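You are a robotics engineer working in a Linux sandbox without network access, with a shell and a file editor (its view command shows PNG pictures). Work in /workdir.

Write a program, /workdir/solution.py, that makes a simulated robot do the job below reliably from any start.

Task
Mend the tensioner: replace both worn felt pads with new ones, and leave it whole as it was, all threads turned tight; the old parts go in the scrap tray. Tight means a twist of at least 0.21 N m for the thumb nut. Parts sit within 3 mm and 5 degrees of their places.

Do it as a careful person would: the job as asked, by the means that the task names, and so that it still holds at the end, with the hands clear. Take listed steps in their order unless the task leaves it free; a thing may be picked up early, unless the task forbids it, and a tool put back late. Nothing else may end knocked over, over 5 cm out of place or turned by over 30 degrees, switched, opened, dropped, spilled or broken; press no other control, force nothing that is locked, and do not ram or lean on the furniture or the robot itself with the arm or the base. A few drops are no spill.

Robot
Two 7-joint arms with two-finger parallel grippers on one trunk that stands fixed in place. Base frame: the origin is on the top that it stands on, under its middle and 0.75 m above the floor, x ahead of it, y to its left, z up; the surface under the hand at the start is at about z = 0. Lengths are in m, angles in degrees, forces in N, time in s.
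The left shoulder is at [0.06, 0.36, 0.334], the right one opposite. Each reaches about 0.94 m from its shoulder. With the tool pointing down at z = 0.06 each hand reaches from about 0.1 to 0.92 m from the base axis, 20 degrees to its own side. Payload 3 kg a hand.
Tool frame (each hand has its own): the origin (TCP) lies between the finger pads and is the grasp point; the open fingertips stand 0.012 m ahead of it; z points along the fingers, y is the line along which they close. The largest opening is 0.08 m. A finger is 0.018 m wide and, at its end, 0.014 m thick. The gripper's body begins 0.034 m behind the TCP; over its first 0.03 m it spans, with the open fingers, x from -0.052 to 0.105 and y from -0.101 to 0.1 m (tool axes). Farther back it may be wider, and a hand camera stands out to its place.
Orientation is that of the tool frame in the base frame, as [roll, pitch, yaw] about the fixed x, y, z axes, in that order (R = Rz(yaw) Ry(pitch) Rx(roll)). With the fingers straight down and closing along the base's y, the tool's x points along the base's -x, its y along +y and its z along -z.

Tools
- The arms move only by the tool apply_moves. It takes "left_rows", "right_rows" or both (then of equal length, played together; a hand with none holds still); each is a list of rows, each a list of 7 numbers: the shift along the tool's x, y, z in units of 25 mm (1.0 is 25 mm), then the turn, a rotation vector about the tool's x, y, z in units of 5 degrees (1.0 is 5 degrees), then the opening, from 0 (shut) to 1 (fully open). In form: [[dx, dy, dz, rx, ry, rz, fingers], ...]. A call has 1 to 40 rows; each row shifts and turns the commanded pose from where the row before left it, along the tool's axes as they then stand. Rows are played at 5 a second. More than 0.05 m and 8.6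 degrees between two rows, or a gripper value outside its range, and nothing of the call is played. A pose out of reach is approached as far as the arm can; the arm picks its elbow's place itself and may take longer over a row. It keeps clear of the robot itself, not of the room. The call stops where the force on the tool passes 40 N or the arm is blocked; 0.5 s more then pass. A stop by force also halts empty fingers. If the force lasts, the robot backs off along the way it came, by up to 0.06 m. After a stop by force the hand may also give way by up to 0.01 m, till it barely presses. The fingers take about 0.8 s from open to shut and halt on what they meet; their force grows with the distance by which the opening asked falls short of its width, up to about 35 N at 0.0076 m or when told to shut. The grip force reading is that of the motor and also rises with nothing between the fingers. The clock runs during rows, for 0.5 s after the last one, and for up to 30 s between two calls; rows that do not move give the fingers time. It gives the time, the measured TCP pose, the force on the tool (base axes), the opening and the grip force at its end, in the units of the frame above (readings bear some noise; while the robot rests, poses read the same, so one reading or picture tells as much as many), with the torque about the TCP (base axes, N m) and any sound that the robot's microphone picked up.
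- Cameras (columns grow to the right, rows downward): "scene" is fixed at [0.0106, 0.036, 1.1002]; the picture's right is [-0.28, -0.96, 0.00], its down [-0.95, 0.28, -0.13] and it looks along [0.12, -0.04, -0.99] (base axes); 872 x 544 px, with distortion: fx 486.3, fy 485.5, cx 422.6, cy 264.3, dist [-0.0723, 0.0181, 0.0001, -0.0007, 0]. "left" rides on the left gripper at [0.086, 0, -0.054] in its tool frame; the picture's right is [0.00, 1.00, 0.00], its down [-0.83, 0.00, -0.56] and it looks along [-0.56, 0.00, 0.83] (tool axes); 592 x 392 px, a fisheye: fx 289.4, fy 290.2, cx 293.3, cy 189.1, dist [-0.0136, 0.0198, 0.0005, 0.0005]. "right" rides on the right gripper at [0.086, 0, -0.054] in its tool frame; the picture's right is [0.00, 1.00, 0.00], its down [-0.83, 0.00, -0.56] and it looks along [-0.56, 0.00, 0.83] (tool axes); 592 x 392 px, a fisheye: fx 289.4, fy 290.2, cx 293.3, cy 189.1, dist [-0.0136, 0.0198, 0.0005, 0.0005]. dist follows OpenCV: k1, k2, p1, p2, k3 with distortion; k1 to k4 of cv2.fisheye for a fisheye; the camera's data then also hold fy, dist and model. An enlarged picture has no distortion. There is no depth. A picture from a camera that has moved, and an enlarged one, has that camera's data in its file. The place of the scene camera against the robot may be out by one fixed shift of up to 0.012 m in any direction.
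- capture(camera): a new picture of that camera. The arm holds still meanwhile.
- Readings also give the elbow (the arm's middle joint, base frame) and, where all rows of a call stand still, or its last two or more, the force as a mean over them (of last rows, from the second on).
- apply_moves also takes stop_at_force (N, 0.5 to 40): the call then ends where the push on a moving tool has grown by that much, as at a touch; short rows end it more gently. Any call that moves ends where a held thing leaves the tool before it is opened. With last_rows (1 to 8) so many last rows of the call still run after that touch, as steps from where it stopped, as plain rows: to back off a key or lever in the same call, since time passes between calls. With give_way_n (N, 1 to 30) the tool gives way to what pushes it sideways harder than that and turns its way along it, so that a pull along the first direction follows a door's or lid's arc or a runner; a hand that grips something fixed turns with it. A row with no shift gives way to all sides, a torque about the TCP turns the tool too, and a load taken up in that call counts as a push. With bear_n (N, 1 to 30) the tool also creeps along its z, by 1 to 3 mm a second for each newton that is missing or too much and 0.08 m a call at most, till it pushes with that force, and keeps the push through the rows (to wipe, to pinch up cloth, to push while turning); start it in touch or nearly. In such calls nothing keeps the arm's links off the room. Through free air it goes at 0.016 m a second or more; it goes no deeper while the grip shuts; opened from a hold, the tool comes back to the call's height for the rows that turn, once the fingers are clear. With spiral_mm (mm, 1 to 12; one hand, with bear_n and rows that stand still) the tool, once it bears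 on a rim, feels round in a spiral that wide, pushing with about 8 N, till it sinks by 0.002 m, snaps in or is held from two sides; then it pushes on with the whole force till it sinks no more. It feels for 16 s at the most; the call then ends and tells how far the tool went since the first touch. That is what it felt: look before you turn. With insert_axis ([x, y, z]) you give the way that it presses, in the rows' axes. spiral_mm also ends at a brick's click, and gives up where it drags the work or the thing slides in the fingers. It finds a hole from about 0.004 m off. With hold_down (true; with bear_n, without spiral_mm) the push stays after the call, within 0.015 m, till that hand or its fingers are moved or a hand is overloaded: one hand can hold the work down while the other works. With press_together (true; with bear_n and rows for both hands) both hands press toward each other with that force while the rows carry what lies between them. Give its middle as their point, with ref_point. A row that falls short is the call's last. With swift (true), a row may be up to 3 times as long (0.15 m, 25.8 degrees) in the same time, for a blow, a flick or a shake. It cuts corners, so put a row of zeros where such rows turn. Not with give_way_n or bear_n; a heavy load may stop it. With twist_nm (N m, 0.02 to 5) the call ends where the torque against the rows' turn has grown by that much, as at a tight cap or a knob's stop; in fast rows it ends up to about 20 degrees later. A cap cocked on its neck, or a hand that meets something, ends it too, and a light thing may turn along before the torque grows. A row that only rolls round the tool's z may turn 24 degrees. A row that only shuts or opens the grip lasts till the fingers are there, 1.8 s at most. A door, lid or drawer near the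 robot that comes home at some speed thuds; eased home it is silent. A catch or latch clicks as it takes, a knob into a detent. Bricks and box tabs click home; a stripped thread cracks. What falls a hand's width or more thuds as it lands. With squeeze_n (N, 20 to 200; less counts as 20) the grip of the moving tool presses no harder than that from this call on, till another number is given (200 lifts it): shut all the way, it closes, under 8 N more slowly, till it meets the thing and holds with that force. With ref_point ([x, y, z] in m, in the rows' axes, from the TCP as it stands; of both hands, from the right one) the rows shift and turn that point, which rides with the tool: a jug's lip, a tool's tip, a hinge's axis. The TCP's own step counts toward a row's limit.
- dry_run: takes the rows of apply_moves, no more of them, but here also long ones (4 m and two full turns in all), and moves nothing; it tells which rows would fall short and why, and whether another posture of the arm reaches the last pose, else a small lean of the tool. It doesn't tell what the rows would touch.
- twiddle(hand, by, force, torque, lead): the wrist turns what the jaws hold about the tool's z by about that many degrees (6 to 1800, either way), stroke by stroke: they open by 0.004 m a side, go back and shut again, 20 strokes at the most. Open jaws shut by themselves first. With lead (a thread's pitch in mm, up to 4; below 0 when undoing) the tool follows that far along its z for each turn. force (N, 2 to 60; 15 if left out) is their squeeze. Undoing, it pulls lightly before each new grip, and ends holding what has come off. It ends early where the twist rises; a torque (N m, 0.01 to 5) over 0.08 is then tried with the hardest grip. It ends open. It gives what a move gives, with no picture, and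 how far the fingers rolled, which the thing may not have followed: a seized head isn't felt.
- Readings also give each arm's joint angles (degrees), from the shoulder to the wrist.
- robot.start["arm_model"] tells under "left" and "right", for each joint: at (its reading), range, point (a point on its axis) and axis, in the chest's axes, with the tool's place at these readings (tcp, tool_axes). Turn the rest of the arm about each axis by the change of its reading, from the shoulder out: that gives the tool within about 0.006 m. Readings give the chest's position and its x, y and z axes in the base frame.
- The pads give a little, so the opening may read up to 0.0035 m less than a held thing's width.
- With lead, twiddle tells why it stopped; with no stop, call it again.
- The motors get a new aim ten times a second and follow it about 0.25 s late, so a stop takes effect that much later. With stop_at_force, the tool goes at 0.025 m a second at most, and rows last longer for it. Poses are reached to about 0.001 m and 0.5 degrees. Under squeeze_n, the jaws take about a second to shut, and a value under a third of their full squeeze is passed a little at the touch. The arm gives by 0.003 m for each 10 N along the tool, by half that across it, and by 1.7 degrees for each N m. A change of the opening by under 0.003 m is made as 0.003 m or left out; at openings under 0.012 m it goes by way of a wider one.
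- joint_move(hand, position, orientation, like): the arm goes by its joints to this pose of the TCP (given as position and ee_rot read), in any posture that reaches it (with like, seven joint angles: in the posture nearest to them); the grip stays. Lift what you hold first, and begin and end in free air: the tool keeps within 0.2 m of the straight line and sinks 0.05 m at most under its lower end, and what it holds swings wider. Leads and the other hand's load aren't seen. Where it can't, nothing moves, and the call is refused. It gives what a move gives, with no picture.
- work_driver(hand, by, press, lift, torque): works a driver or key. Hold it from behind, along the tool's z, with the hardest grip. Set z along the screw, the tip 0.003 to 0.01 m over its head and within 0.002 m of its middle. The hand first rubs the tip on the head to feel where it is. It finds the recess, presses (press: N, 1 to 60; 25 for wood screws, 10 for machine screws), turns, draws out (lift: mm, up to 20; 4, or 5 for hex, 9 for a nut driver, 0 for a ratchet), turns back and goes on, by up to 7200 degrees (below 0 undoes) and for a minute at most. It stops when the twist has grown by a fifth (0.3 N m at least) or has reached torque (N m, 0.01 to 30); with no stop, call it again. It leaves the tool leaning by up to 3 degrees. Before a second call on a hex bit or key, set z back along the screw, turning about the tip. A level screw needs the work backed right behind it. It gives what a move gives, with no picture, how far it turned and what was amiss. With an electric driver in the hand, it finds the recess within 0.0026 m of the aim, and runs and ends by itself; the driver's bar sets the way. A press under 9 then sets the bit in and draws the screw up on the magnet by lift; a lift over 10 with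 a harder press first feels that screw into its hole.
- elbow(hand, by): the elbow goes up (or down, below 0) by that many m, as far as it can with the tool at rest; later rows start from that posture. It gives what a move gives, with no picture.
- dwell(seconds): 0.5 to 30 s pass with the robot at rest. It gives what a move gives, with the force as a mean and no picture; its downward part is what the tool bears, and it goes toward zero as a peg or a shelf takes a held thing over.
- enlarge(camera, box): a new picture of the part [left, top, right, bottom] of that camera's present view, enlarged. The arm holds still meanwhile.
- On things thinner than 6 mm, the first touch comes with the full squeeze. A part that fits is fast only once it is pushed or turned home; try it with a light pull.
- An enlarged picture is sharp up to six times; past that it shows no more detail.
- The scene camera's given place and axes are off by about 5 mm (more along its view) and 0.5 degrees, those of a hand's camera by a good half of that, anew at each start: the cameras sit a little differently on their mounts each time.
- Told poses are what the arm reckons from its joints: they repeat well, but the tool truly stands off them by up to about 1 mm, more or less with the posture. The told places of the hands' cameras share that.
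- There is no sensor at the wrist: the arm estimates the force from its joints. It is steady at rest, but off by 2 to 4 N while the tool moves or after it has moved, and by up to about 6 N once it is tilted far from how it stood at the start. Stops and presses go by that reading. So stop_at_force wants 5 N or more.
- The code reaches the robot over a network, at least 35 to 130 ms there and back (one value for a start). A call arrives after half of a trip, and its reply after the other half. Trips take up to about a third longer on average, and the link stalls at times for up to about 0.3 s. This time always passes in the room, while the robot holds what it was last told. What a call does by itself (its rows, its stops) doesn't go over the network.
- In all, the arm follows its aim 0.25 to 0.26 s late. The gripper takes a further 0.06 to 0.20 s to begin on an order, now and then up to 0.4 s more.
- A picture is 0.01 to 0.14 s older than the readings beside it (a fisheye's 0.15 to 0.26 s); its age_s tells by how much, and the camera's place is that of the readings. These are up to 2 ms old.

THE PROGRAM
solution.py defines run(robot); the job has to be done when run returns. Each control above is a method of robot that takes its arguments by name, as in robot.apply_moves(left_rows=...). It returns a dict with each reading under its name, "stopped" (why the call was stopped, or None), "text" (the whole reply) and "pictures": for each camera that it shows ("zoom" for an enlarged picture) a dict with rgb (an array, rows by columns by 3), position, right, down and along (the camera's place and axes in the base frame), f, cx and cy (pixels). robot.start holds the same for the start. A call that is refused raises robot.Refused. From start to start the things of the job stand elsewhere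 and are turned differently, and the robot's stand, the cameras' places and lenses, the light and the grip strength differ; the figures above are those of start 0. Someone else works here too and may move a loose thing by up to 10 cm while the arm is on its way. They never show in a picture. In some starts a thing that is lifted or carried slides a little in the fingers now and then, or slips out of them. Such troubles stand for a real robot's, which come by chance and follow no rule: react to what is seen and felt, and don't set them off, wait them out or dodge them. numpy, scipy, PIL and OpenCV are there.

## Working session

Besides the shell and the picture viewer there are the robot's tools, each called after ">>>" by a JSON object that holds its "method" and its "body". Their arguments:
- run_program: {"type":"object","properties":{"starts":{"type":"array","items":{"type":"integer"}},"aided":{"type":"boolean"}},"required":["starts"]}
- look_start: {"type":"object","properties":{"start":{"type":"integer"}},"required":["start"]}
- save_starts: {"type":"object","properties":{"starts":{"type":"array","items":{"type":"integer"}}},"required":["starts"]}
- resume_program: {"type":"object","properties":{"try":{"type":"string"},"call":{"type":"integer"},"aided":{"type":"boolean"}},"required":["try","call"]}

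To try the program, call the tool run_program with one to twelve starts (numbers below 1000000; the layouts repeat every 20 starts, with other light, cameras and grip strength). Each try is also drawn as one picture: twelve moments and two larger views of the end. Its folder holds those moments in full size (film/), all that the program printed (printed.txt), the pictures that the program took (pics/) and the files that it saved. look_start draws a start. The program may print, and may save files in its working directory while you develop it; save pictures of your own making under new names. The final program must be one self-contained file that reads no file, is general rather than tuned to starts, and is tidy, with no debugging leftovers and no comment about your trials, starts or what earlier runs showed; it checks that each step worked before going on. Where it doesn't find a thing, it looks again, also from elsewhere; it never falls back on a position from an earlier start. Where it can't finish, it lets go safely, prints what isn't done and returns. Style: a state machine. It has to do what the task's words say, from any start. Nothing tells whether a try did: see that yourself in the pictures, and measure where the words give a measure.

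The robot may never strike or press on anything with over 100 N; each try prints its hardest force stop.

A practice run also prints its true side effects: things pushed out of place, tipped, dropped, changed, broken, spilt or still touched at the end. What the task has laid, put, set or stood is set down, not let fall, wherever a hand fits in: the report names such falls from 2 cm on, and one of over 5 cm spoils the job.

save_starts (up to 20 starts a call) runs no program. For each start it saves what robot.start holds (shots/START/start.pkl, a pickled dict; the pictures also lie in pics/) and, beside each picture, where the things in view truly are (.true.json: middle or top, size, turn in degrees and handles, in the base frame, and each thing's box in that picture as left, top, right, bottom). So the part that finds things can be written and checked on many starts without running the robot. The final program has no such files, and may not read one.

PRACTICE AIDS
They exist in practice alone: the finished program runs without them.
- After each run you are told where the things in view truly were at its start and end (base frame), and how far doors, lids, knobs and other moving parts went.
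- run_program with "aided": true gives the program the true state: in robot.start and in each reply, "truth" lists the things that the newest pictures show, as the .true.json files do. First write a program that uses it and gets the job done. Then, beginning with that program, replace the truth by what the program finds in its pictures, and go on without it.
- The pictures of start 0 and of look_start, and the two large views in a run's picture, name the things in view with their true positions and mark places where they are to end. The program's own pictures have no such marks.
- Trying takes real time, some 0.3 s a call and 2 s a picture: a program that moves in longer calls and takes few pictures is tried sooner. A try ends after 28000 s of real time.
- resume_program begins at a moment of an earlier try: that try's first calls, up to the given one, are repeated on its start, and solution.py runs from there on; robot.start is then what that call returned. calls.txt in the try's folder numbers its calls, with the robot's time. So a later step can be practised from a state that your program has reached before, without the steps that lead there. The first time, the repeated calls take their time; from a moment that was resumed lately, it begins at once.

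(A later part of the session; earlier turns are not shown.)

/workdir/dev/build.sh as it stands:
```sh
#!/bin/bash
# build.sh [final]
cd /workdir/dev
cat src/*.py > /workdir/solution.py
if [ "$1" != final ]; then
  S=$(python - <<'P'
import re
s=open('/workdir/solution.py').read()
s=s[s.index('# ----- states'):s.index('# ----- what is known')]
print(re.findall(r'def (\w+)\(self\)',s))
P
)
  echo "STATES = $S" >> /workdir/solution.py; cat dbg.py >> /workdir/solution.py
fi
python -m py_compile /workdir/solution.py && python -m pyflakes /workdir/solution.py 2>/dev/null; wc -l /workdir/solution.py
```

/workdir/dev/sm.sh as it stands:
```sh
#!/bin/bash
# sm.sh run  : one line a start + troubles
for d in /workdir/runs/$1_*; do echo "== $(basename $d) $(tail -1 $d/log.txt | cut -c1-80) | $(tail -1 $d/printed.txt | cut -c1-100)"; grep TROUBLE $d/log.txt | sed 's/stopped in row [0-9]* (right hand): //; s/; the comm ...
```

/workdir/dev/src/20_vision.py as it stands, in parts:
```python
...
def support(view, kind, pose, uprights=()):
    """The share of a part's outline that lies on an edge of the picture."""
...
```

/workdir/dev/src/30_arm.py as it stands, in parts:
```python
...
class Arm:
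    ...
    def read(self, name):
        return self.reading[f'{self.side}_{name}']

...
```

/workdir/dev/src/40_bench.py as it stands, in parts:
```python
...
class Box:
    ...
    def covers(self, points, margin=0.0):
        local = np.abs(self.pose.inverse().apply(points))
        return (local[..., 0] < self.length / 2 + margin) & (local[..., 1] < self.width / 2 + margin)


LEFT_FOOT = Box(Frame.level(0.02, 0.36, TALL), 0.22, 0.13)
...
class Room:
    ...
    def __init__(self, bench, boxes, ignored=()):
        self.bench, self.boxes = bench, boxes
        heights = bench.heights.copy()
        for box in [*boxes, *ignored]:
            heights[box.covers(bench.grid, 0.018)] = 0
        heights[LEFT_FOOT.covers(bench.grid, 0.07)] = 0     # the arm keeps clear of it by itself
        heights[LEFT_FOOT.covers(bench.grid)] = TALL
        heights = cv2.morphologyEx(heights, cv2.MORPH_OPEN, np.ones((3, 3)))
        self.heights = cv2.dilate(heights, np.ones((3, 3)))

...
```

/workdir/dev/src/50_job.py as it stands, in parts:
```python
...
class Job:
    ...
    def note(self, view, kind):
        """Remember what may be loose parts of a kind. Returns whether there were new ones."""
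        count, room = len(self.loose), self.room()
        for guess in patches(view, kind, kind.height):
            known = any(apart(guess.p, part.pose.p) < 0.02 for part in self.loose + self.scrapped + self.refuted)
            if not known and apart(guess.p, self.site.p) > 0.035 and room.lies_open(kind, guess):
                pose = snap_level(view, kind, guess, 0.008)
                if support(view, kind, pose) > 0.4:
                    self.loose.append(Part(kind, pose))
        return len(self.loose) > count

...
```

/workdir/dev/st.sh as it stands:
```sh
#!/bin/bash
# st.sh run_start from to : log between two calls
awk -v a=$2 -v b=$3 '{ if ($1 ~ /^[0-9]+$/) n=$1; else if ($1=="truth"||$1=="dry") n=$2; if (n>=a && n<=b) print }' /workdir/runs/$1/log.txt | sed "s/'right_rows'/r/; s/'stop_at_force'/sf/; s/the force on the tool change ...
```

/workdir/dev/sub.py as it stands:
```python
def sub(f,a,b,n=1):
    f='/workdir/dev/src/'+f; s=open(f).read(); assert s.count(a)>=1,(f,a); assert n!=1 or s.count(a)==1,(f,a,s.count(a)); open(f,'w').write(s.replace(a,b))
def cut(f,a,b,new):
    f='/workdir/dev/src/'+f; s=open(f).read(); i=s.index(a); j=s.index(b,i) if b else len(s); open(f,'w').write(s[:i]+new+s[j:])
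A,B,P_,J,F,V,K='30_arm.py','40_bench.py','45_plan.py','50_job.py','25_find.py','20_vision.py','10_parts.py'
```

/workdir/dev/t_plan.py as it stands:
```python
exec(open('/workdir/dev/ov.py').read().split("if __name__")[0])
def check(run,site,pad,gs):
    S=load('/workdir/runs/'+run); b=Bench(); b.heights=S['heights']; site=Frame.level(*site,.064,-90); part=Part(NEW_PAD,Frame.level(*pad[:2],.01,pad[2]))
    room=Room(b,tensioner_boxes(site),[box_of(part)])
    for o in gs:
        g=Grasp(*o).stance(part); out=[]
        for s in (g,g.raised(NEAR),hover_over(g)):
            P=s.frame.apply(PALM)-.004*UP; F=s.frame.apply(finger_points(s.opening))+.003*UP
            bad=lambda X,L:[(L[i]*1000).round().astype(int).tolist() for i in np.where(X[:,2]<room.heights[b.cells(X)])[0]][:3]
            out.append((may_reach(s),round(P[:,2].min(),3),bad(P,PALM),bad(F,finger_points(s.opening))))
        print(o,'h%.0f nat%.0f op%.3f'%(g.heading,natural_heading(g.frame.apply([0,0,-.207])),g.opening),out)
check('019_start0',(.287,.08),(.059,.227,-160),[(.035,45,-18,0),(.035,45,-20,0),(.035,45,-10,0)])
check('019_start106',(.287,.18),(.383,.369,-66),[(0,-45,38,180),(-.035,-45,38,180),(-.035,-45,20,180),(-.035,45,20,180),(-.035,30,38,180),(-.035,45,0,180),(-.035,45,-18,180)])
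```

>>> {"method": "run_program", "body": {"starts": [0], "aided": true}}

```text
start 0: the program ran to its end; ended at 18 s after 112 calls; force stops 0; side effects: none; picture: runs/023_start0/film.png
truly, at the start (base frame, m): felt pad middle [0.059, 0.227, 0.005], turned -160.0 degrees; felt pad middle [0.285, 0.264, 0.005], turned -146.0 degrees; pressure plate middle [0.287, 0.08, 0.052], turned -90.0 degrees; wire guard middle [0.287, 0.08, 0.06], turned -90.0 degrees; thumb nut middle [0.287, 0.112, 0.072], turned -90.0 degrees; thumb nut middle [0.287, 0.048, 0.072], turned -90.0 degrees; worn felt pad middle [0.287, 0.08, 0.033], turned -90.0 degrees; worn felt pad middle [0.287, 0.08, 0.043], turned -90.0 degrees; scrap tray top [0.307, -0.21, 0.004], turned -90.0 degrees; leaflet middle [0.542, 0.116, 0.133], turned -90.0 degrees; stock carton middle [0.647, -0.44, 0.05], turned -87.0 degrees
truly, at the end (base frame, m): felt pad middle [0.059, 0.227, 0.005], turned -160.0 degrees; felt pad middle [0.285, 0.264, 0.005], turned -146.0 degrees; pressure plate middle [0.287, 0.08, 0.052], turned -90.0 degrees; wire guard middle [0.287, 0.08, 0.06], turned -90.0 degrees; thumb nut middle [0.287, 0.112, 0.072], turned -90.0 degrees; thumb nut middle [0.287, 0.048, 0.072], turned -90.0 degrees; worn felt pad middle [0.287, 0.08, 0.033], turned -90.0 degrees; worn felt pad middle [0.287, 0.08, 0.043], turned -90.0 degrees; leaflet middle [0.542, 0.116, 0.133], turned -90.0 degrees; scrap tray middle [0.307, -0.21, 0.014], turned -90.0 degrees
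0.012 38 0: P5, 6 (/6 P4, 5, 6 (/6 P4, 5 (/5 | -6: P5, 6 (/6 P4, 5, 6 (/6 P4, 5 (/5 | -12: P5, 6 (/6 P5, 6 (/6 P4, 5 (/5 | -19: P6 (/6 P5, 6 (/6 P4, 5 (/5
0.012 45 0: P5, 6 (/6 P4, 5, 6 (/6 P4, 5 (/5 | -6: P5, 6 (/6 P4, 5, 6 (/6 P4, 5 (/5 | -12: P5, 6 (/6 P5, 6 (/6 P4, 5 (/5 | -19: P6 (/6 P5, 6 (/6 P4, 5 (/5
0.012 52 0: P5, 6 (/6 P4, 5, 6 (/6 P4, 5 (/5 | -6: P5, 6 (/6 P4, 5, 6 (/6 P4, 5 (/5 | -12: P6 (/6 P5, 6 (/6 P4, 5 (/5 | -19: . . .
0.024 38 0: P5, 6 (/6 P4, 5, 6 (/6 P4, 5 (/5 | -6: P5, 6 (/6 P4, 5, 6 (/6 P4, 5 (/5 | -12: P5, 6 (/6 P5, 6 (/6 P4, 5 (/5 | -19: P6 (/6 P5, 6 (/6 P4, 5 (/5
0.024 45 0: P5, 6 (/6 P4, 5, 6 (/6 P4, 5 (/5 | -6: P5, 6 (/6 P4, 5, 6 (/6 P4, 5 (/5 | -12: P6 (/6 P5, 6 (/6 P4, 5 (/5 | -19: . . .
0.024 52 0: P5, 6 (/6 P4, 5, 6 (/6 P4, 5 (/5 | -6: P5, 6 (/6 P4, 5, 6 (/6 P4, 5 (/5 | -12: . . . | -19: . . .
0.035 38 0: P5, 6 (/6 P4, 5, 6 (/6 P5, 6 (/6 | -6: P5, 6 (/6 P4, 5, 6 (/6 P5, 6 (/6 | -12: P6 (/6 P5, 6 (/6 P5, 6 (/6 | -19: P4 (/6 . .
0.035 45 0: P5, 6 (/6 P4, 5, 6 (/6 P5, 6 (/6 | -6: . . . | -12: . . . | -19: . . .
0.035 52 0: P5, 6 (/6 P4, 5, 6 (/6 P5, 6 (/6 | -6: . . . | -12: . . . | -19: . . .
```

```bash
cd /workdir && sed -i '/^check(/d' dev/t_plan.py && echo "check('022_start0',(.287,.08),(.059,.227,-160),[(.035,45,-10,0),(.035,45,-19,0),(.024,45,-19,0)])" >> dev/t_plan.py && python dev/t_plan.py; grep "see.*new pad" runs/022_start0/log.txt | head -5; rm -f /tmp/m.png; python dev/ov.py /tmp/m.png 1 700 runs/022_start0 map
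```

```text
(0.035, 45, -10, 0) h-115 nat-40 op0.074 [(np.True_, np.float64(0.033), [[34, 104, -60], [34, 104, -100], [65, 65, -220]], []), (np.True_, np.float64(0.068), [[34, 104, -60], [34, 104, -100], [65, 65, -220]], []), (np.True_, np.float64(0.137), [[27, 91, -35], [27, 102, -35], [34, 104, -60]], [])]
(0.035, 45, -19, 0) h-115 nat-38 op0.074 [(np.True_, np.float64(0.015), [[27, 102, -35], [34, 104, -60], [34, 104, -100]], []), (np.True_, np.float64(0.05), [[27, 102, -35], [34, 104, -60], [34, 104, -100]], []), (np.True_, np.float64(0.119), [[0, 102, -35], [14, 91, -35], [14, 102, -35]], [])]
(0.024, 45, -19, 0) h-115 nat-39 op0.074 [(np.True_, np.float64(0.015), [[34, 104, -60], [34, 104, -100], [65, 65, -220]], []), (np.True_, np.float64(0.05), [[34, 104, -60], [34, 104, -100], [65, 65, -220]], []), (np.True_, np.float64(0.119), [[14, 102, -35], [27, 102, -35], [34, 104, -60]], [])]
  see 12 new pad (284.4 265.8 10.0|0.0 0.0 -145.8) sup 0.99 r1.35 b0.97 g209 groove1.00
  see 12 new pad (57.4 227.4 10.0|0.0 0.0 -159.9) sup 0.94 r1.35 b0.98 g214 groove1.01
  see 12 new pad (376.1 106.0 10.0|0.0 0.0 -120.1) sup 0.36 r1.30 b1.05 g49 groove1.00
  see 9 new pad (-117.9 273.9 10.0|0.0 0.0 179.6) sup 0.38 r1.39 b0.96 g115 groove1.00
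  see 6 new pad (84.3 113.1 10.0|0.0 0.0 179.4) sup 0.44 r1.32 b0.98 g53 groove1.00
```

View /tmp/m.png

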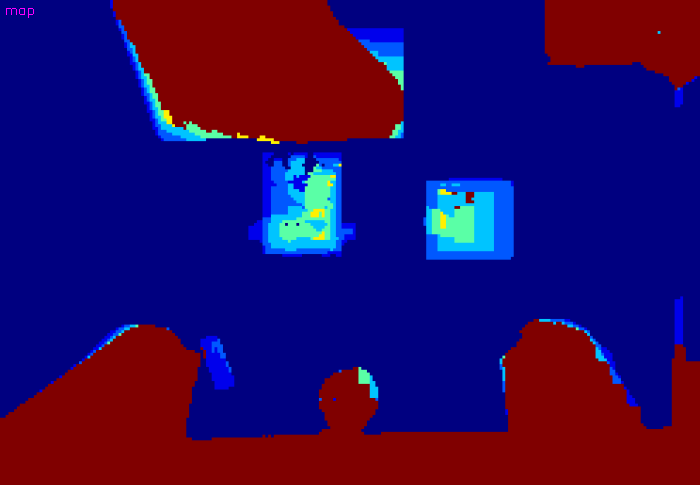

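```bash
cd /workdir/dev/src && python - <<'P'
exec(open('../sub.py').read())
sub(B,'''        heights[LEFT_FOOT.covers(bench.grid, 0.07)] = 0     # the arm keeps clear of it by itself
''','''        by_robot = LEFT_FOOT.covers(bench.grid, 0.07) | (bench.grid[..., 0] < -0.02)
        heights[by_robot] = 0       # the arm keeps clear of the robot by itself
''')
sub(J,"if support(view, kind, pose) > 0.4:","if support(view, kind, pose) > 0.5:")
P
cd /workdir; dev/build.sh
```

```text
1483 /workdir/solution.py
```

>>> {"method": "run_program", "body": {"starts": [300,301,302,303,306,317], "aided": true}}

```text
start 300: the program ran to its end; ended at 846 s after 639 calls; force stops 0; side effects: none; picture: runs/024_start300/film.png
truly, at the start (base frame, m): felt pad middle [0.059, 0.227, 0.005], turned -160.0 degrees; felt pad middle [0.285, 0.264, 0.005], turned -146.0 degrees; pressure plate middle [0.287, 0.08, 0.052], turned -90.0 degrees; wire guard middle [0.287, 0.08, 0.06], turned -90.0 degrees; thumb nut middle [0.287, 0.112, 0.072], turned -90.0 degrees; thumb nut middle [0.287, 0.048, 0.072], turned -90.0 degrees; worn felt pad middle [0.287, 0.08, 0.033], turned -90.0 degrees; worn felt pad middle [0.287, 0.08, 0.043], turned -90.0 degrees; scrap tray top [0.307, -0.21, 0.004], turned -90.0 degrees; leaflet middle [0.542, 0.116, 0.133], turned -90.0 degrees; scrap tray middle [0.307, -0.21, 0.014], turned -90.0 degrees; stock carton middle [0.647, -0.44, 0.05], turned -87.0 degrees
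truly, at the end (base frame, m): felt pad middle [0.064, 0.238, 0.005], turned -171.0 degrees; felt pad middle [0.287, 0.079, 0.033], turned -90.0 degrees; pressure plate middle [0.12, 0.105, 0.004], turned -90.0 degrees; wire guard middle [0.18, -0.03, 0.004], turned -90.0 degrees; thumb nut middle [0.269, -0.076, 0.008], turned 167.0 degrees; thumb nut middle [0.193, 0.12, 0.008], turned 77.0 degrees; worn felt pad middle [0.284, -0.211, 0.009], turned -90.0 degrees; worn felt pad middle [0.333, -0.209, 0.009], turned -90.0 degrees; scrap tray top [0.307, -0.21, 0.004], turned -90.0 degrees; scrap tray middle [0.307, -0.21, 0.014], turned -90.0 degrees; leaflet middle [0.542, 0.116, 0.133], turned -90.0 degrees
Not finished. On the studs: new pad; thumb nuts: off and off; worn pads in the tray: 2 of 2.

start 301: the program ran to its end; ended at 1621 s after 1431 calls; force stops 0; side effects: none; picture: runs/024_start301/film.png
truly, at the start (base frame, m): felt pad middle [0.374, 0.242, 0.005], turned 108.0 degrees; felt pad middle [0.207, 0.12, 0.005], turned -106.0 degrees; wire guard middle [0.287, -0.02, 0.06], turned -90.0 degrees; thumb nut middle [0.287, 0.012, 0.072], turned -90.0 degrees; thumb nut middle [0.287, -0.052, 0.072], turned -90.0 degrees; worn felt pad middle [0.287, -0.02, 0.033], turned -90.0 degrees; worn felt pad middle [0.287, -0.02, 0.043], turned -90.0 degrees; scrap tray top [0.307, -0.31, 0.004], turned -90.0 degrees; leaflet middle [0.566, 0.032, 0.133], turned -87.0 degrees; stock carton middle [0.647, -0.54, 0.05], turned -87.0 degrees; scrap tray middle [0.307, -0.31, 0.014], turned -90.0 degrees
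truly, at the end (base frame, m): felt pad middle [0.287, -0.02, 0.043], turned 90.0 degrees; felt pad middle [0.287, -0.021, 0.033], turned -90.0 degrees; wire guard middle [0.288, -0.02, 0.06], turned -90.0 degrees; thumb nut middle [0.195, 0.09, 0.008], turned 173.0 degrees; thumb nut middle [0.194, -0.045, 0.008], turned 77.0 degrees; worn felt pad middle [0.329, -0.311, 0.017], turned 90.0 degrees; worn felt pad middle [0.319, -0.286, 0.009], turned 180.0 degrees; scrap tray top [0.307, -0.31, 0.004], turned -90.0 degrees; scrap tray middle [0.307, -0.31, 0.014], turned -90.0 degrees; leaflet middle [0.566, 0.032, 0.133], turned -87.0 degrees
Not finished. On the studs: new pad, new pad, pressure plate, wire guard; thumb nuts: off and off; worn pads in the tray: 2 of 2.

start 302: the program ran to its end; ended at 477 s after 349 calls; force stops 0; side effects: none; picture: runs/024_start302/film.png
truly, at the start (base frame, m): felt pad middle [0.188, 0.248, 0.005], turned -31.0 degrees; felt pad middle [0.382, 0.24, 0.005], turned 130.0 degrees; pressure plate middle [0.287, 0.08, 0.052], turned -90.0 degrees; wire guard middle [0.287, 0.08, 0.06], turned -90.0 degrees; thumb nut middle [0.287, 0.112, 0.072], turned -90.0 degrees; thumb nut middle [0.287, 0.048, 0.072], turned -90.0 degrees; worn felt pad middle [0.287, 0.08, 0.033], turned -90.0 degrees; worn felt pad middle [0.287, 0.08, 0.043], turned -90.0 degrees; scrap tray top [0.307, -0.21, 0.004], turned -90.0 degrees; leaflet middle [0.54, 0.002, 0.133], turned -88.0 degrees; scrap tray middle [0.307, -0.21, 0.014], turned -90.0 degrees
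truly, at the end (base frame, m): felt pad middle [0.287, 0.08, 0.033], turned -90.0 degrees; felt pad middle [0.287, 0.083, 0.087], turned -91.0 degrees; pressure plate middle [0.121, 0.12, 0.004], turned -90.0 degrees; wire guard middle [0.181, -0.03, 0.004], turned -90.0 degrees; thumb nut middle [0.27, -0.077, 0.008], turned 165.0 degrees; thumb nut middle [0.205, 0.086, 0.008], turned 96.0 degrees; worn felt pad middle [0.284, -0.211, 0.009], turned -90.0 degrees; worn felt pad middle [0.331, -0.209, 0.009], turned -90.0 degrees; scrap tray top [0.307, -0.21, 0.004], turned -90.0 degrees; leaflet middle [0.54, 0.002, 0.133], turned -88.0 degrees; scrap tray middle [0.307, -0.21, 0.014], turned -90.0 degrees
Not finished. On the studs: new pad; thumb nuts: off and off; worn pads in the tray: 2 of 2.

start 303: the program ran to its end; ended at 1592 s after 1205 calls; force stops 0; side effects: none; picture: runs/024_start303/film.png
truly, at the start (base frame, m): felt pad middle [0.119, 0.167, 0.005], turned -85.0 degrees; felt pad middle [0.403, 0.153, 0.005], turned -73.0 degrees; pressure plate middle [0.287, -0.02, 0.052], turned -90.0 degrees; wire guard middle [0.287, -0.02, 0.06], turned -90.0 degrees; thumb nut middle [0.287, 0.012, 0.072], turned -90.0 degrees; thumb nut middle [0.287, -0.052, 0.072], turned -90.0 degrees; worn felt pad middle [0.287, -0.02, 0.033], turned -90.0 degrees; worn felt pad middle [0.287, -0.02, 0.043], turned -90.0 degrees; scrap tray top [0.307, -0.31, 0.004], turned -90.0 degrees; leaflet middle [0.589, -0.108, 0.133], turned -80.0 degrees; scrap tray middle [0.307, -0.31, 0.014], turned -90.0 degrees; stock carton middle [0.647, -0.54, 0.05], turned -87.0 degrees
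truly, at the end (base frame, m): felt pad middle [0.287, -0.02, 0.033], turned -90.0 degrees; pressure plate middle [0.287, -0.02, 0.052], turned -90.0 degrees; wire guard middle [0.287, -0.02, 0.06], turned -90.0 degrees; thumb nut middle [0.196, -0.045, 0.008], turned 106.0 degrees; thumb nut middle [0.238, -0.048, 0.014], turned 142.0 degrees; worn felt pad middle [0.33, -0.309, 0.017], turned 90.0 degrees; worn felt pad middle [0.32, -0.285, 0.009], turned -180.0 degrees; scrap tray top [0.307, -0.31, 0.004], turned -90.0 degrees; scrap tray middle [0.307, -0.31, 0.014], turned -90.0 degrees
Not finished. On the studs: new pad, new pad, pressure plate, wire guard; thumb nuts: off and off; worn pads in the tray: 2 of 2.

start 306: the program ran to its end; ended at 1262 s after 1099 calls; force stops 0; side effects: none; picture: runs/024_start306/film.png
truly, at the start (base frame, m): felt pad middle [0.383, 0.369, 0.005], turned -66.0 degrees; felt pad middle [0.163, 0.22, 0.005], turned 10.0 degrees; pressure plate middle [0.287, 0.18, 0.052], turned -90.0 degrees; wire guard middle [0.287, 0.18, 0.06], turned -90.0 degrees; thumb nut middle [0.287, 0.212, 0.072], turned -90.0 degrees; thumb nut middle [0.287, 0.148, 0.072], turned -90.0 degrees; worn felt pad middle [0.287, 0.18, 0.033], turned -90.0 degrees; worn felt pad middle [0.287, 0.18, 0.043], turned -90.0 degrees; scrap tray top [0.307, -0.11, 0.004], turned -90.0 degrees; leaflet middle [0.56, 0.287, 0.133], turned -91.0 degrees
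truly, at the end (base frame, m): felt pad middle [0.287, 0.18, 0.033], turned 90.0 degrees; felt pad middle [0.287, 0.181, 0.043], turned -90.0 degrees; pressure plate middle [0.287, 0.18, 0.052], turned -90.0 degrees; wire guard middle [0.287, 0.181, 0.06], turned -90.0 degrees; thumb nut middle [0.27, 0.195, 0.072], turned 95.0 degrees; thumb nut middle [0.287, 0.148, 0.072], turned 100.0 degrees; worn felt pad middle [0.284, -0.109, 0.009], turned -90.0 degrees; worn felt pad middle [0.332, -0.11, 0.009], turned -90.0 degrees; scrap tray top [0.307, -0.11, 0.004], turned -90.0 degrees; scrap tray middle [0.307, -0.11, 0.014], turned -90.0 degrees; stock carton middle [0.647, -0.34, 0.05], turned -87.0 degrees
A thumb nut is tight, at 0.51 N m.
Not finished. On the studs: new pad, new pad, pressure plate, wire guard; thumb nuts: tight and off; worn pads in the tray: 2 of 2.

start 317: the program ran to its end; ended at 977 s after 680 calls; force stops 0; side effects: none; picture: runs/024_start317/film.png
truly, at the start (base frame, m): felt pad middle [0.17, 0.25, 0.005], turned 20.0 degrees; felt pad middle [0.3, 0.326, 0.005], turned -28.0 degrees; pressure plate middle [0.287, 0.08, 0.052], turned -90.0 degrees; wire guard middle [0.287, 0.08, 0.06], turned -90.0 degrees; thumb nut middle [0.287, 0.112, 0.072], turned -90.0 degrees; thumb nut middle [0.287, 0.048, 0.072], turned -90.0 degrees; worn felt pad middle [0.287, 0.08, 0.033], turned -90.0 degrees; worn felt pad middle [0.287, 0.08, 0.043], turned -90.0 degrees; scrap tray top [0.307, -0.21, 0.004], turned -90.0 degrees; leaflet middle [0.556, 0.031, 0.133], turned -81.0 degrees; stock carton middle [0.647, -0.44, 0.05], turned -87.0 degrees
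truly, at the end (base frame, m): felt pad middle [0.287, 0.08, 0.033], turned -90.0 degrees; felt pad middle [0.287, 0.08, 0.043], turned -90.0 degrees; pressure plate middle [0.287, 0.08, 0.052], turned -90.0 degrees; wire guard middle [0.288, 0.08, 0.06], turned -90.0 degrees; thumb nut middle [0.287, 0.112, 0.072], turned -116.0 degrees; thumb nut middle [0.287, 0.048, 0.072], turned -94.0 degrees; worn felt pad middle [0.284, -0.211, 0.009], turned -90.0 degrees; worn felt pad middle [0.332, -0.21, 0.009], turned -90.0 degrees; scrap tray top [0.307, -0.21, 0.004], turned -90.0 degrees; scrap tray middle [0.307, -0.21, 0.014], turned -90.0 degrees; leaflet middle [0.556, 0.031, 0.133], turned -81.0 degrees
A thumb nut is tight, at 0.39 N m.
A thumb nut is tight, at 0.55 N m.
The tensioner is mended.
```

```bash
cd /workdir && dev/sm.sh 024 8
```

```text
== 024_start300 END t846 calls 639 dry 115 | Not finished. On the studs: new pad; thumb nuts: off and off; worn pads in the tray: 2 of 2.
fetch 255 the fingers did not shut on the new pad
fetch 275 there is no room for the hand
fetch 307 what is sought is nowhere in sight
fetch 319 there is no room for the hand
fetch 347 what is sought is nowhere in sight
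fetch 359 there is no room for the hand
fetch 387 what is sought is nowhere in sight
fetch 399 there is no room for the hand
== 024_start301 END t1621 calls 1431 dry 215 | Not finished. On the studs: new pad, new pad, pressure plate, wire guard; thumb nuts: off and off; w
fetch 370 what is sought is nowhere in sight
fetch 418 what is sought is nowhere in sight
fetch 466 what is sought is nowhere in sight
fetch 514 what is sought is nowhere in sight
fetch 562 what is sought is nowhere in sight
fetch 610 what is sought is nowhere in sight
fetch 658 what is sought is nowhere in sight
fetch 706 what is sought is nowhere in sight
== 024_start302 END t477 calls 349 dry 19 | Not finished. On the studs: new pad; thumb nuts: off and off; worn pads in the tray: 2 of 2.
set_aside 60 the held thing left the tool
set_aside 106 something lies where the thumb nut was to go
set_aside 119 the thumb nut is not where it was put
set_aside 257 there is no room for the hand
set_aside 262 there is no room for the hand
set_aside 267 there is no room for the hand
set_aside 272 there is no room for the hand
set_aside 277 there is no room for the hand
== 024_start303 END t1592 calls 1205 dry 151 | Not finished. On the studs: new pad, new pad, pressure plate, wire guard; thumb nuts: off and off; w
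set_aside 60 the held thing left the tool
fetch 490 what is sought is nowhere in sight
fetch 669 what is sought is nowhere in sight
fetch 769 what is sought is nowhere in sight
fetch 813 what is sought is nowhere in sight
fetch 888 what is sought is nowhere in sight
fetch 932 what is sought is nowhere in sight
== 024_start306 END t1262 calls 1099 dry 245 | Not finished. On the studs: new pad, new pad, pressure plate, wire guard; thumb nuts: tight and off;
set_aside 107 the held thing left the tool
fetch 569 there is no room for the hand
fetch 573 what is sought is nowhere in sight
fetch 723 what is sought is nowhere in sight
fetch 735 there is no room for the hand
fetch 759 what is sought is nowhere in sight
fetch 771 there is no room for the hand
fetch 795 what is sought is nowhere in sight
== 024_start317 END t977 calls 680 dry 80 | The tensioner is mended.
lift_off 121 the held thing left the tool
set_aside 262 there is no room for the hand
fetch 426 what is sought is nowhere in sight
fetch 555 what is sought is nowhere in sight
```

```bash
cd /workdir && dev/st.sh 024_start301 318 345 "zzz" 400 | grep "see\|^STATE" | cut -c1-150 | head -24; for s in 302 303; do dev/st.sh 024_start$s 55 66 "STATE" 330 | sed 's/felt[^ ]* //g; s/worn[^ ]* //g; s/scra[^ ]* //g; s/pres[^ ]* //g' | cut -c1-170; done; dev/st.sh 024_start306 103 112 "STATE" 330 | sed 's/felt[^ ]* //g; s/worn[^ ]* //g; s/scra[^ ]* //g; s/pres[^ ]* //g' | cut -c1-170
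```

```text
  see 318 wire guard (287.6 -19.4 102.5|-0.1 0.3 -90.3) sup 0.99 r1.64 b0.39 g141 groove0.94
  see 326 wire guard (287.7 -19.7 64.5|0.0 0.0 -90.3) sup 1.00 r1.70 b0.27 g175 groove1.04
STATE decide call 326 t496 held None ['new','new','pressure','wire'] ['off','off'] [-1,-1] loose [('thumb nut',[344.0,-166.0]),('thumb nut',[194.0,-45
STATE fetch call 326 t496 held None ['new','new','pressure','wire'] ['off','off'] [-1,-1] loose [('thumb nut',[344.0,-166.0]),('thumb nut',[194.0,-45.
  see 330 thumb nut (343.9 -165.5 16.0|-0.0 0.0 -90.0) sup 1.00 r1.70 b0.48 g171 groove0.88
  see 333 thumb nut (343.8 -165.9 16.0|-0.0 0.0 -90.0) sup 0.67 r1.69 b0.45 g125 groove0.98
STATE fetch call 334 t503 held None ['new','new','pressure','wire'] ['off','off'] [-1,-1] loose [('thumb nut',[194.0,-45.0])] dry 27 cpu8
  see 338 thumb nut (193.7 -45.0 16.0|-0.0 0.0 180.0) sup 0.77 r1.70 b0.44 g136 groove0.99
  see 341 thumb nut (194.3 -45.2 16.0|-0.0 0.0 180.0) sup 0.69 r1.70 b0.45 g129 groove0.98
STATE fetch call 342 t510 held None ['new','new','pressure','wire'] ['off','off'] [-1,-1] loose [] dry 28 cpu8
   55 t122.2 {r: 2,sf: 15} [286.3,47.7,105.2] [179.9,0.1,20.1] F [-1.7,-0.3,-1.6] Mz -0.02 op 0.0285 43.9  
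   56 t123.0 {r: 1} [286.2,47.5,119.9] [179.9,0.1,20.0] F [0.3,-0.8,-1.6] Mz -0.05 op 0.0285 43.9  
   57 t123.8 {r: 1} [286.0,47.9,119.8] [179.9,0.1,20.1] F [0.1,-0.8,-1.5] Mz -0.04 op 0.0285 44.2  
   truth 58 wire[287,80,60]/-90.0/0 thum[287,112,72]/-90.0/0 thum[285,47,110]/-83.0/0 scra[307,-210,14]/-90.0/0
  see 58 thumb nut (284.2 47.4 118.6|-0.0 0.7 20.1) sup 0.83 r1.60 b0.52 g195 groove1.03
  hold True thumb nut (-1.9 0.2 -0.2|0.1 0.6 0.0)
   60 t129.3 {r: 26} [197.5,88.0,120.1] [180.0,-0.4,-171.5] F [-1.4,-0.6,-0.5] Mz -0.06 op 0.0 30.0 : the held thing left the tool; the commanded pose is now th ['heard: 
TROUBLE set_aside 60 stopped in row 25 (right hand): the held thing left the tool; the commanded pose is now the measured one
   61 t130.1 {r: 1} [197.5,88.0,120.1] [180.0,-0.4,-171.4] F [-1.5,-0.2,-0.3] Mz -0.1 op 0.0 30.3  
   62 t131.2 {r: 1} [197.5,88.0,120.0] [180.0,-0.4,-171.4] F [-1.4,-0.1,-0.2] Mz -0.1 op 0.04 0.0  
   63 t132.0 {r: 1,sf: 15} [197.5,88.0,120.0] [180.0,-0.4,-171.4] F [-1.4,-0.1,-0.3] Mz -0.09 op 0.04 0.1  
   64 t132.8 {r: 1} [197.5,88.0,120.0] [180.0,-0.4,-171.4] F [-1.4,-0.2,-0.3] Mz -0.09 op 0.04 0.0  
   66 t134.0 {r: 3} [287.3,111.2,119.5] [-179.7,-0.2,-160.0] F [0.5,0.6,-0.3] Mz 0.07 op 0.04 0.1  
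   55 t125.1 {r: 2,sf: 15} [286.6,-52.1,104.8] [-180.0,-0.1,20.0] F [0.7,-1.1,-0.6] Mz -0.17 op 0.0285 45.4  
   56 t125.8 {r: 1} [286.9,-52.2,119.9] [-180.0,0.0,20.0] F [0.8,-1.5,-0.7] Mz -0.19 op 0.0285 45.2  
   57 t126.6 {r: 1} [286.7,-51.9,119.9] [-180.0,-0.1,20.0] F [0.8,-1.3,-0.6] Mz -0.18 op 0.0285 44.8  
   truth 58 wire[287,-20,60]/-90.0/0 thum[287,12,72]/-90.0/0 thum[286,-52,110]/-84.0/0 scra[307,-310,14]/-90.0/0
  see 58 thumb nut (284.3 -52.7 118.1|0.0 1.5 20.0) sup 0.88 r1.24 b0.62 g257 groove1.00
  hold False thumb nut (0.0 0.0 0.0|0.0 0.0 0.0)
   60 t130.5 {r: 25} [227.5,-47.9,120.5] [-179.9,0.2,-109.4] F [2.0,1.4,0.0] Mz -0.17 op 0.0 31.3 : the held thing left the tool; the commanded pose is now th ['heard: th
TROUBLE set_aside 60 stopped in row 17 (right hand): the held thing left the tool; the commanded pose is now the measured one
   61 t131.3 {r: 1} [227.4,-47.9,120.4] [-179.9,0.2,-109.4] F [1.9,1.7,-0.1] Mz -0.14 op 0.0 31.0  
   62 t132.4 {r: 1} [227.5,-47.9,120.4] [-179.9,0.2,-109.4] F [1.9,1.6,-0.1] Mz -0.15 op 0.04 0.1  
   63 t133.2 {r: 1,sf: 15} [227.4,-47.9,120.4] [-179.9,0.2,-109.4] F [1.8,1.6,-0.1] Mz -0.15 op 0.04 0.1  
   64 t134.0 {r: 1} [227.5,-47.9,120.4] [-179.9,0.2,-109.4] F [1.9,1.6,-0.1] Mz -0.14 op 0.04 0.0  
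   66 t136.0 {r: 7} [285.5,12.2,119.8] [180.0,0.3,-160.0] F [0.9,-0.7,0.5] Mz -0.3 op 0.04 0.1  
   103 t231.4 {r: 1} [287.1,211.0,119.5] [179.9,-0.2,19.9] F [-2.0,-0.9,-1.4] Mz 0.05 op 0.0284 37.2  
   104 t232.2 {r: 1} [286.8,211.3,119.5] [-180.0,-0.2,19.9] F [-2.2,-0.9,-1.3] Mz 0.05 op 0.0284 36.7  
   truth 105 wire[287,180,60]/-90.0/0 thum[287,211,110]/-84.0/1 thum[285,28,8]/165.0/0 scra[307,-110,14]/-90.0/0
  see 105 thumb nut (285.6 210.9 117.6|-0.1 0.5 19.9) sup 0.85 r1.40 b0.57 g233 groove1.01
  hold True thumb nut (-1.2 -0.0 -0.9|-0.1 0.7 -0.0)
   107 t233.7 {r: 14} [267.6,172.0,119.4] [180.0,-0.3,-9.0] F [-0.9,0.7,-0.6] Mz 0.02 op 0.0 28.6  the held thing left the tool; the commanded pose is now the 
TROUBLE set_aside 107 stopped in row 4 (right hand): the held thing left the tool; the commanded pose is now the measured one
   108 t234.4 {r: 1} [267.7,172.0,119.4] [179.9,-0.3,-9.0] F [-1.1,1.4,0.5] Mz 0.06 op 0.0 28.9  
   109 t235.6 {r: 1} [267.7,172.0,119.3] [179.9,-0.3,-9.0] F [-1.0,1.4,0.3] Mz 0.08 op 0.04 0.0  
   110 t236.4 {r: 1,sf: 15} [267.7,172.0,119.3] [179.9,-0.3,-9.0] F [-0.9,1.6,0.3] Mz 0.06 op 0.04 0.1  
   111 t237.2 {r: 1} [267.8,171.8,120.7] [179.9,-0.3,-9.0] F [-1.8,1.1,0.4] Mz -0.02 op 0.04 0.1  
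```

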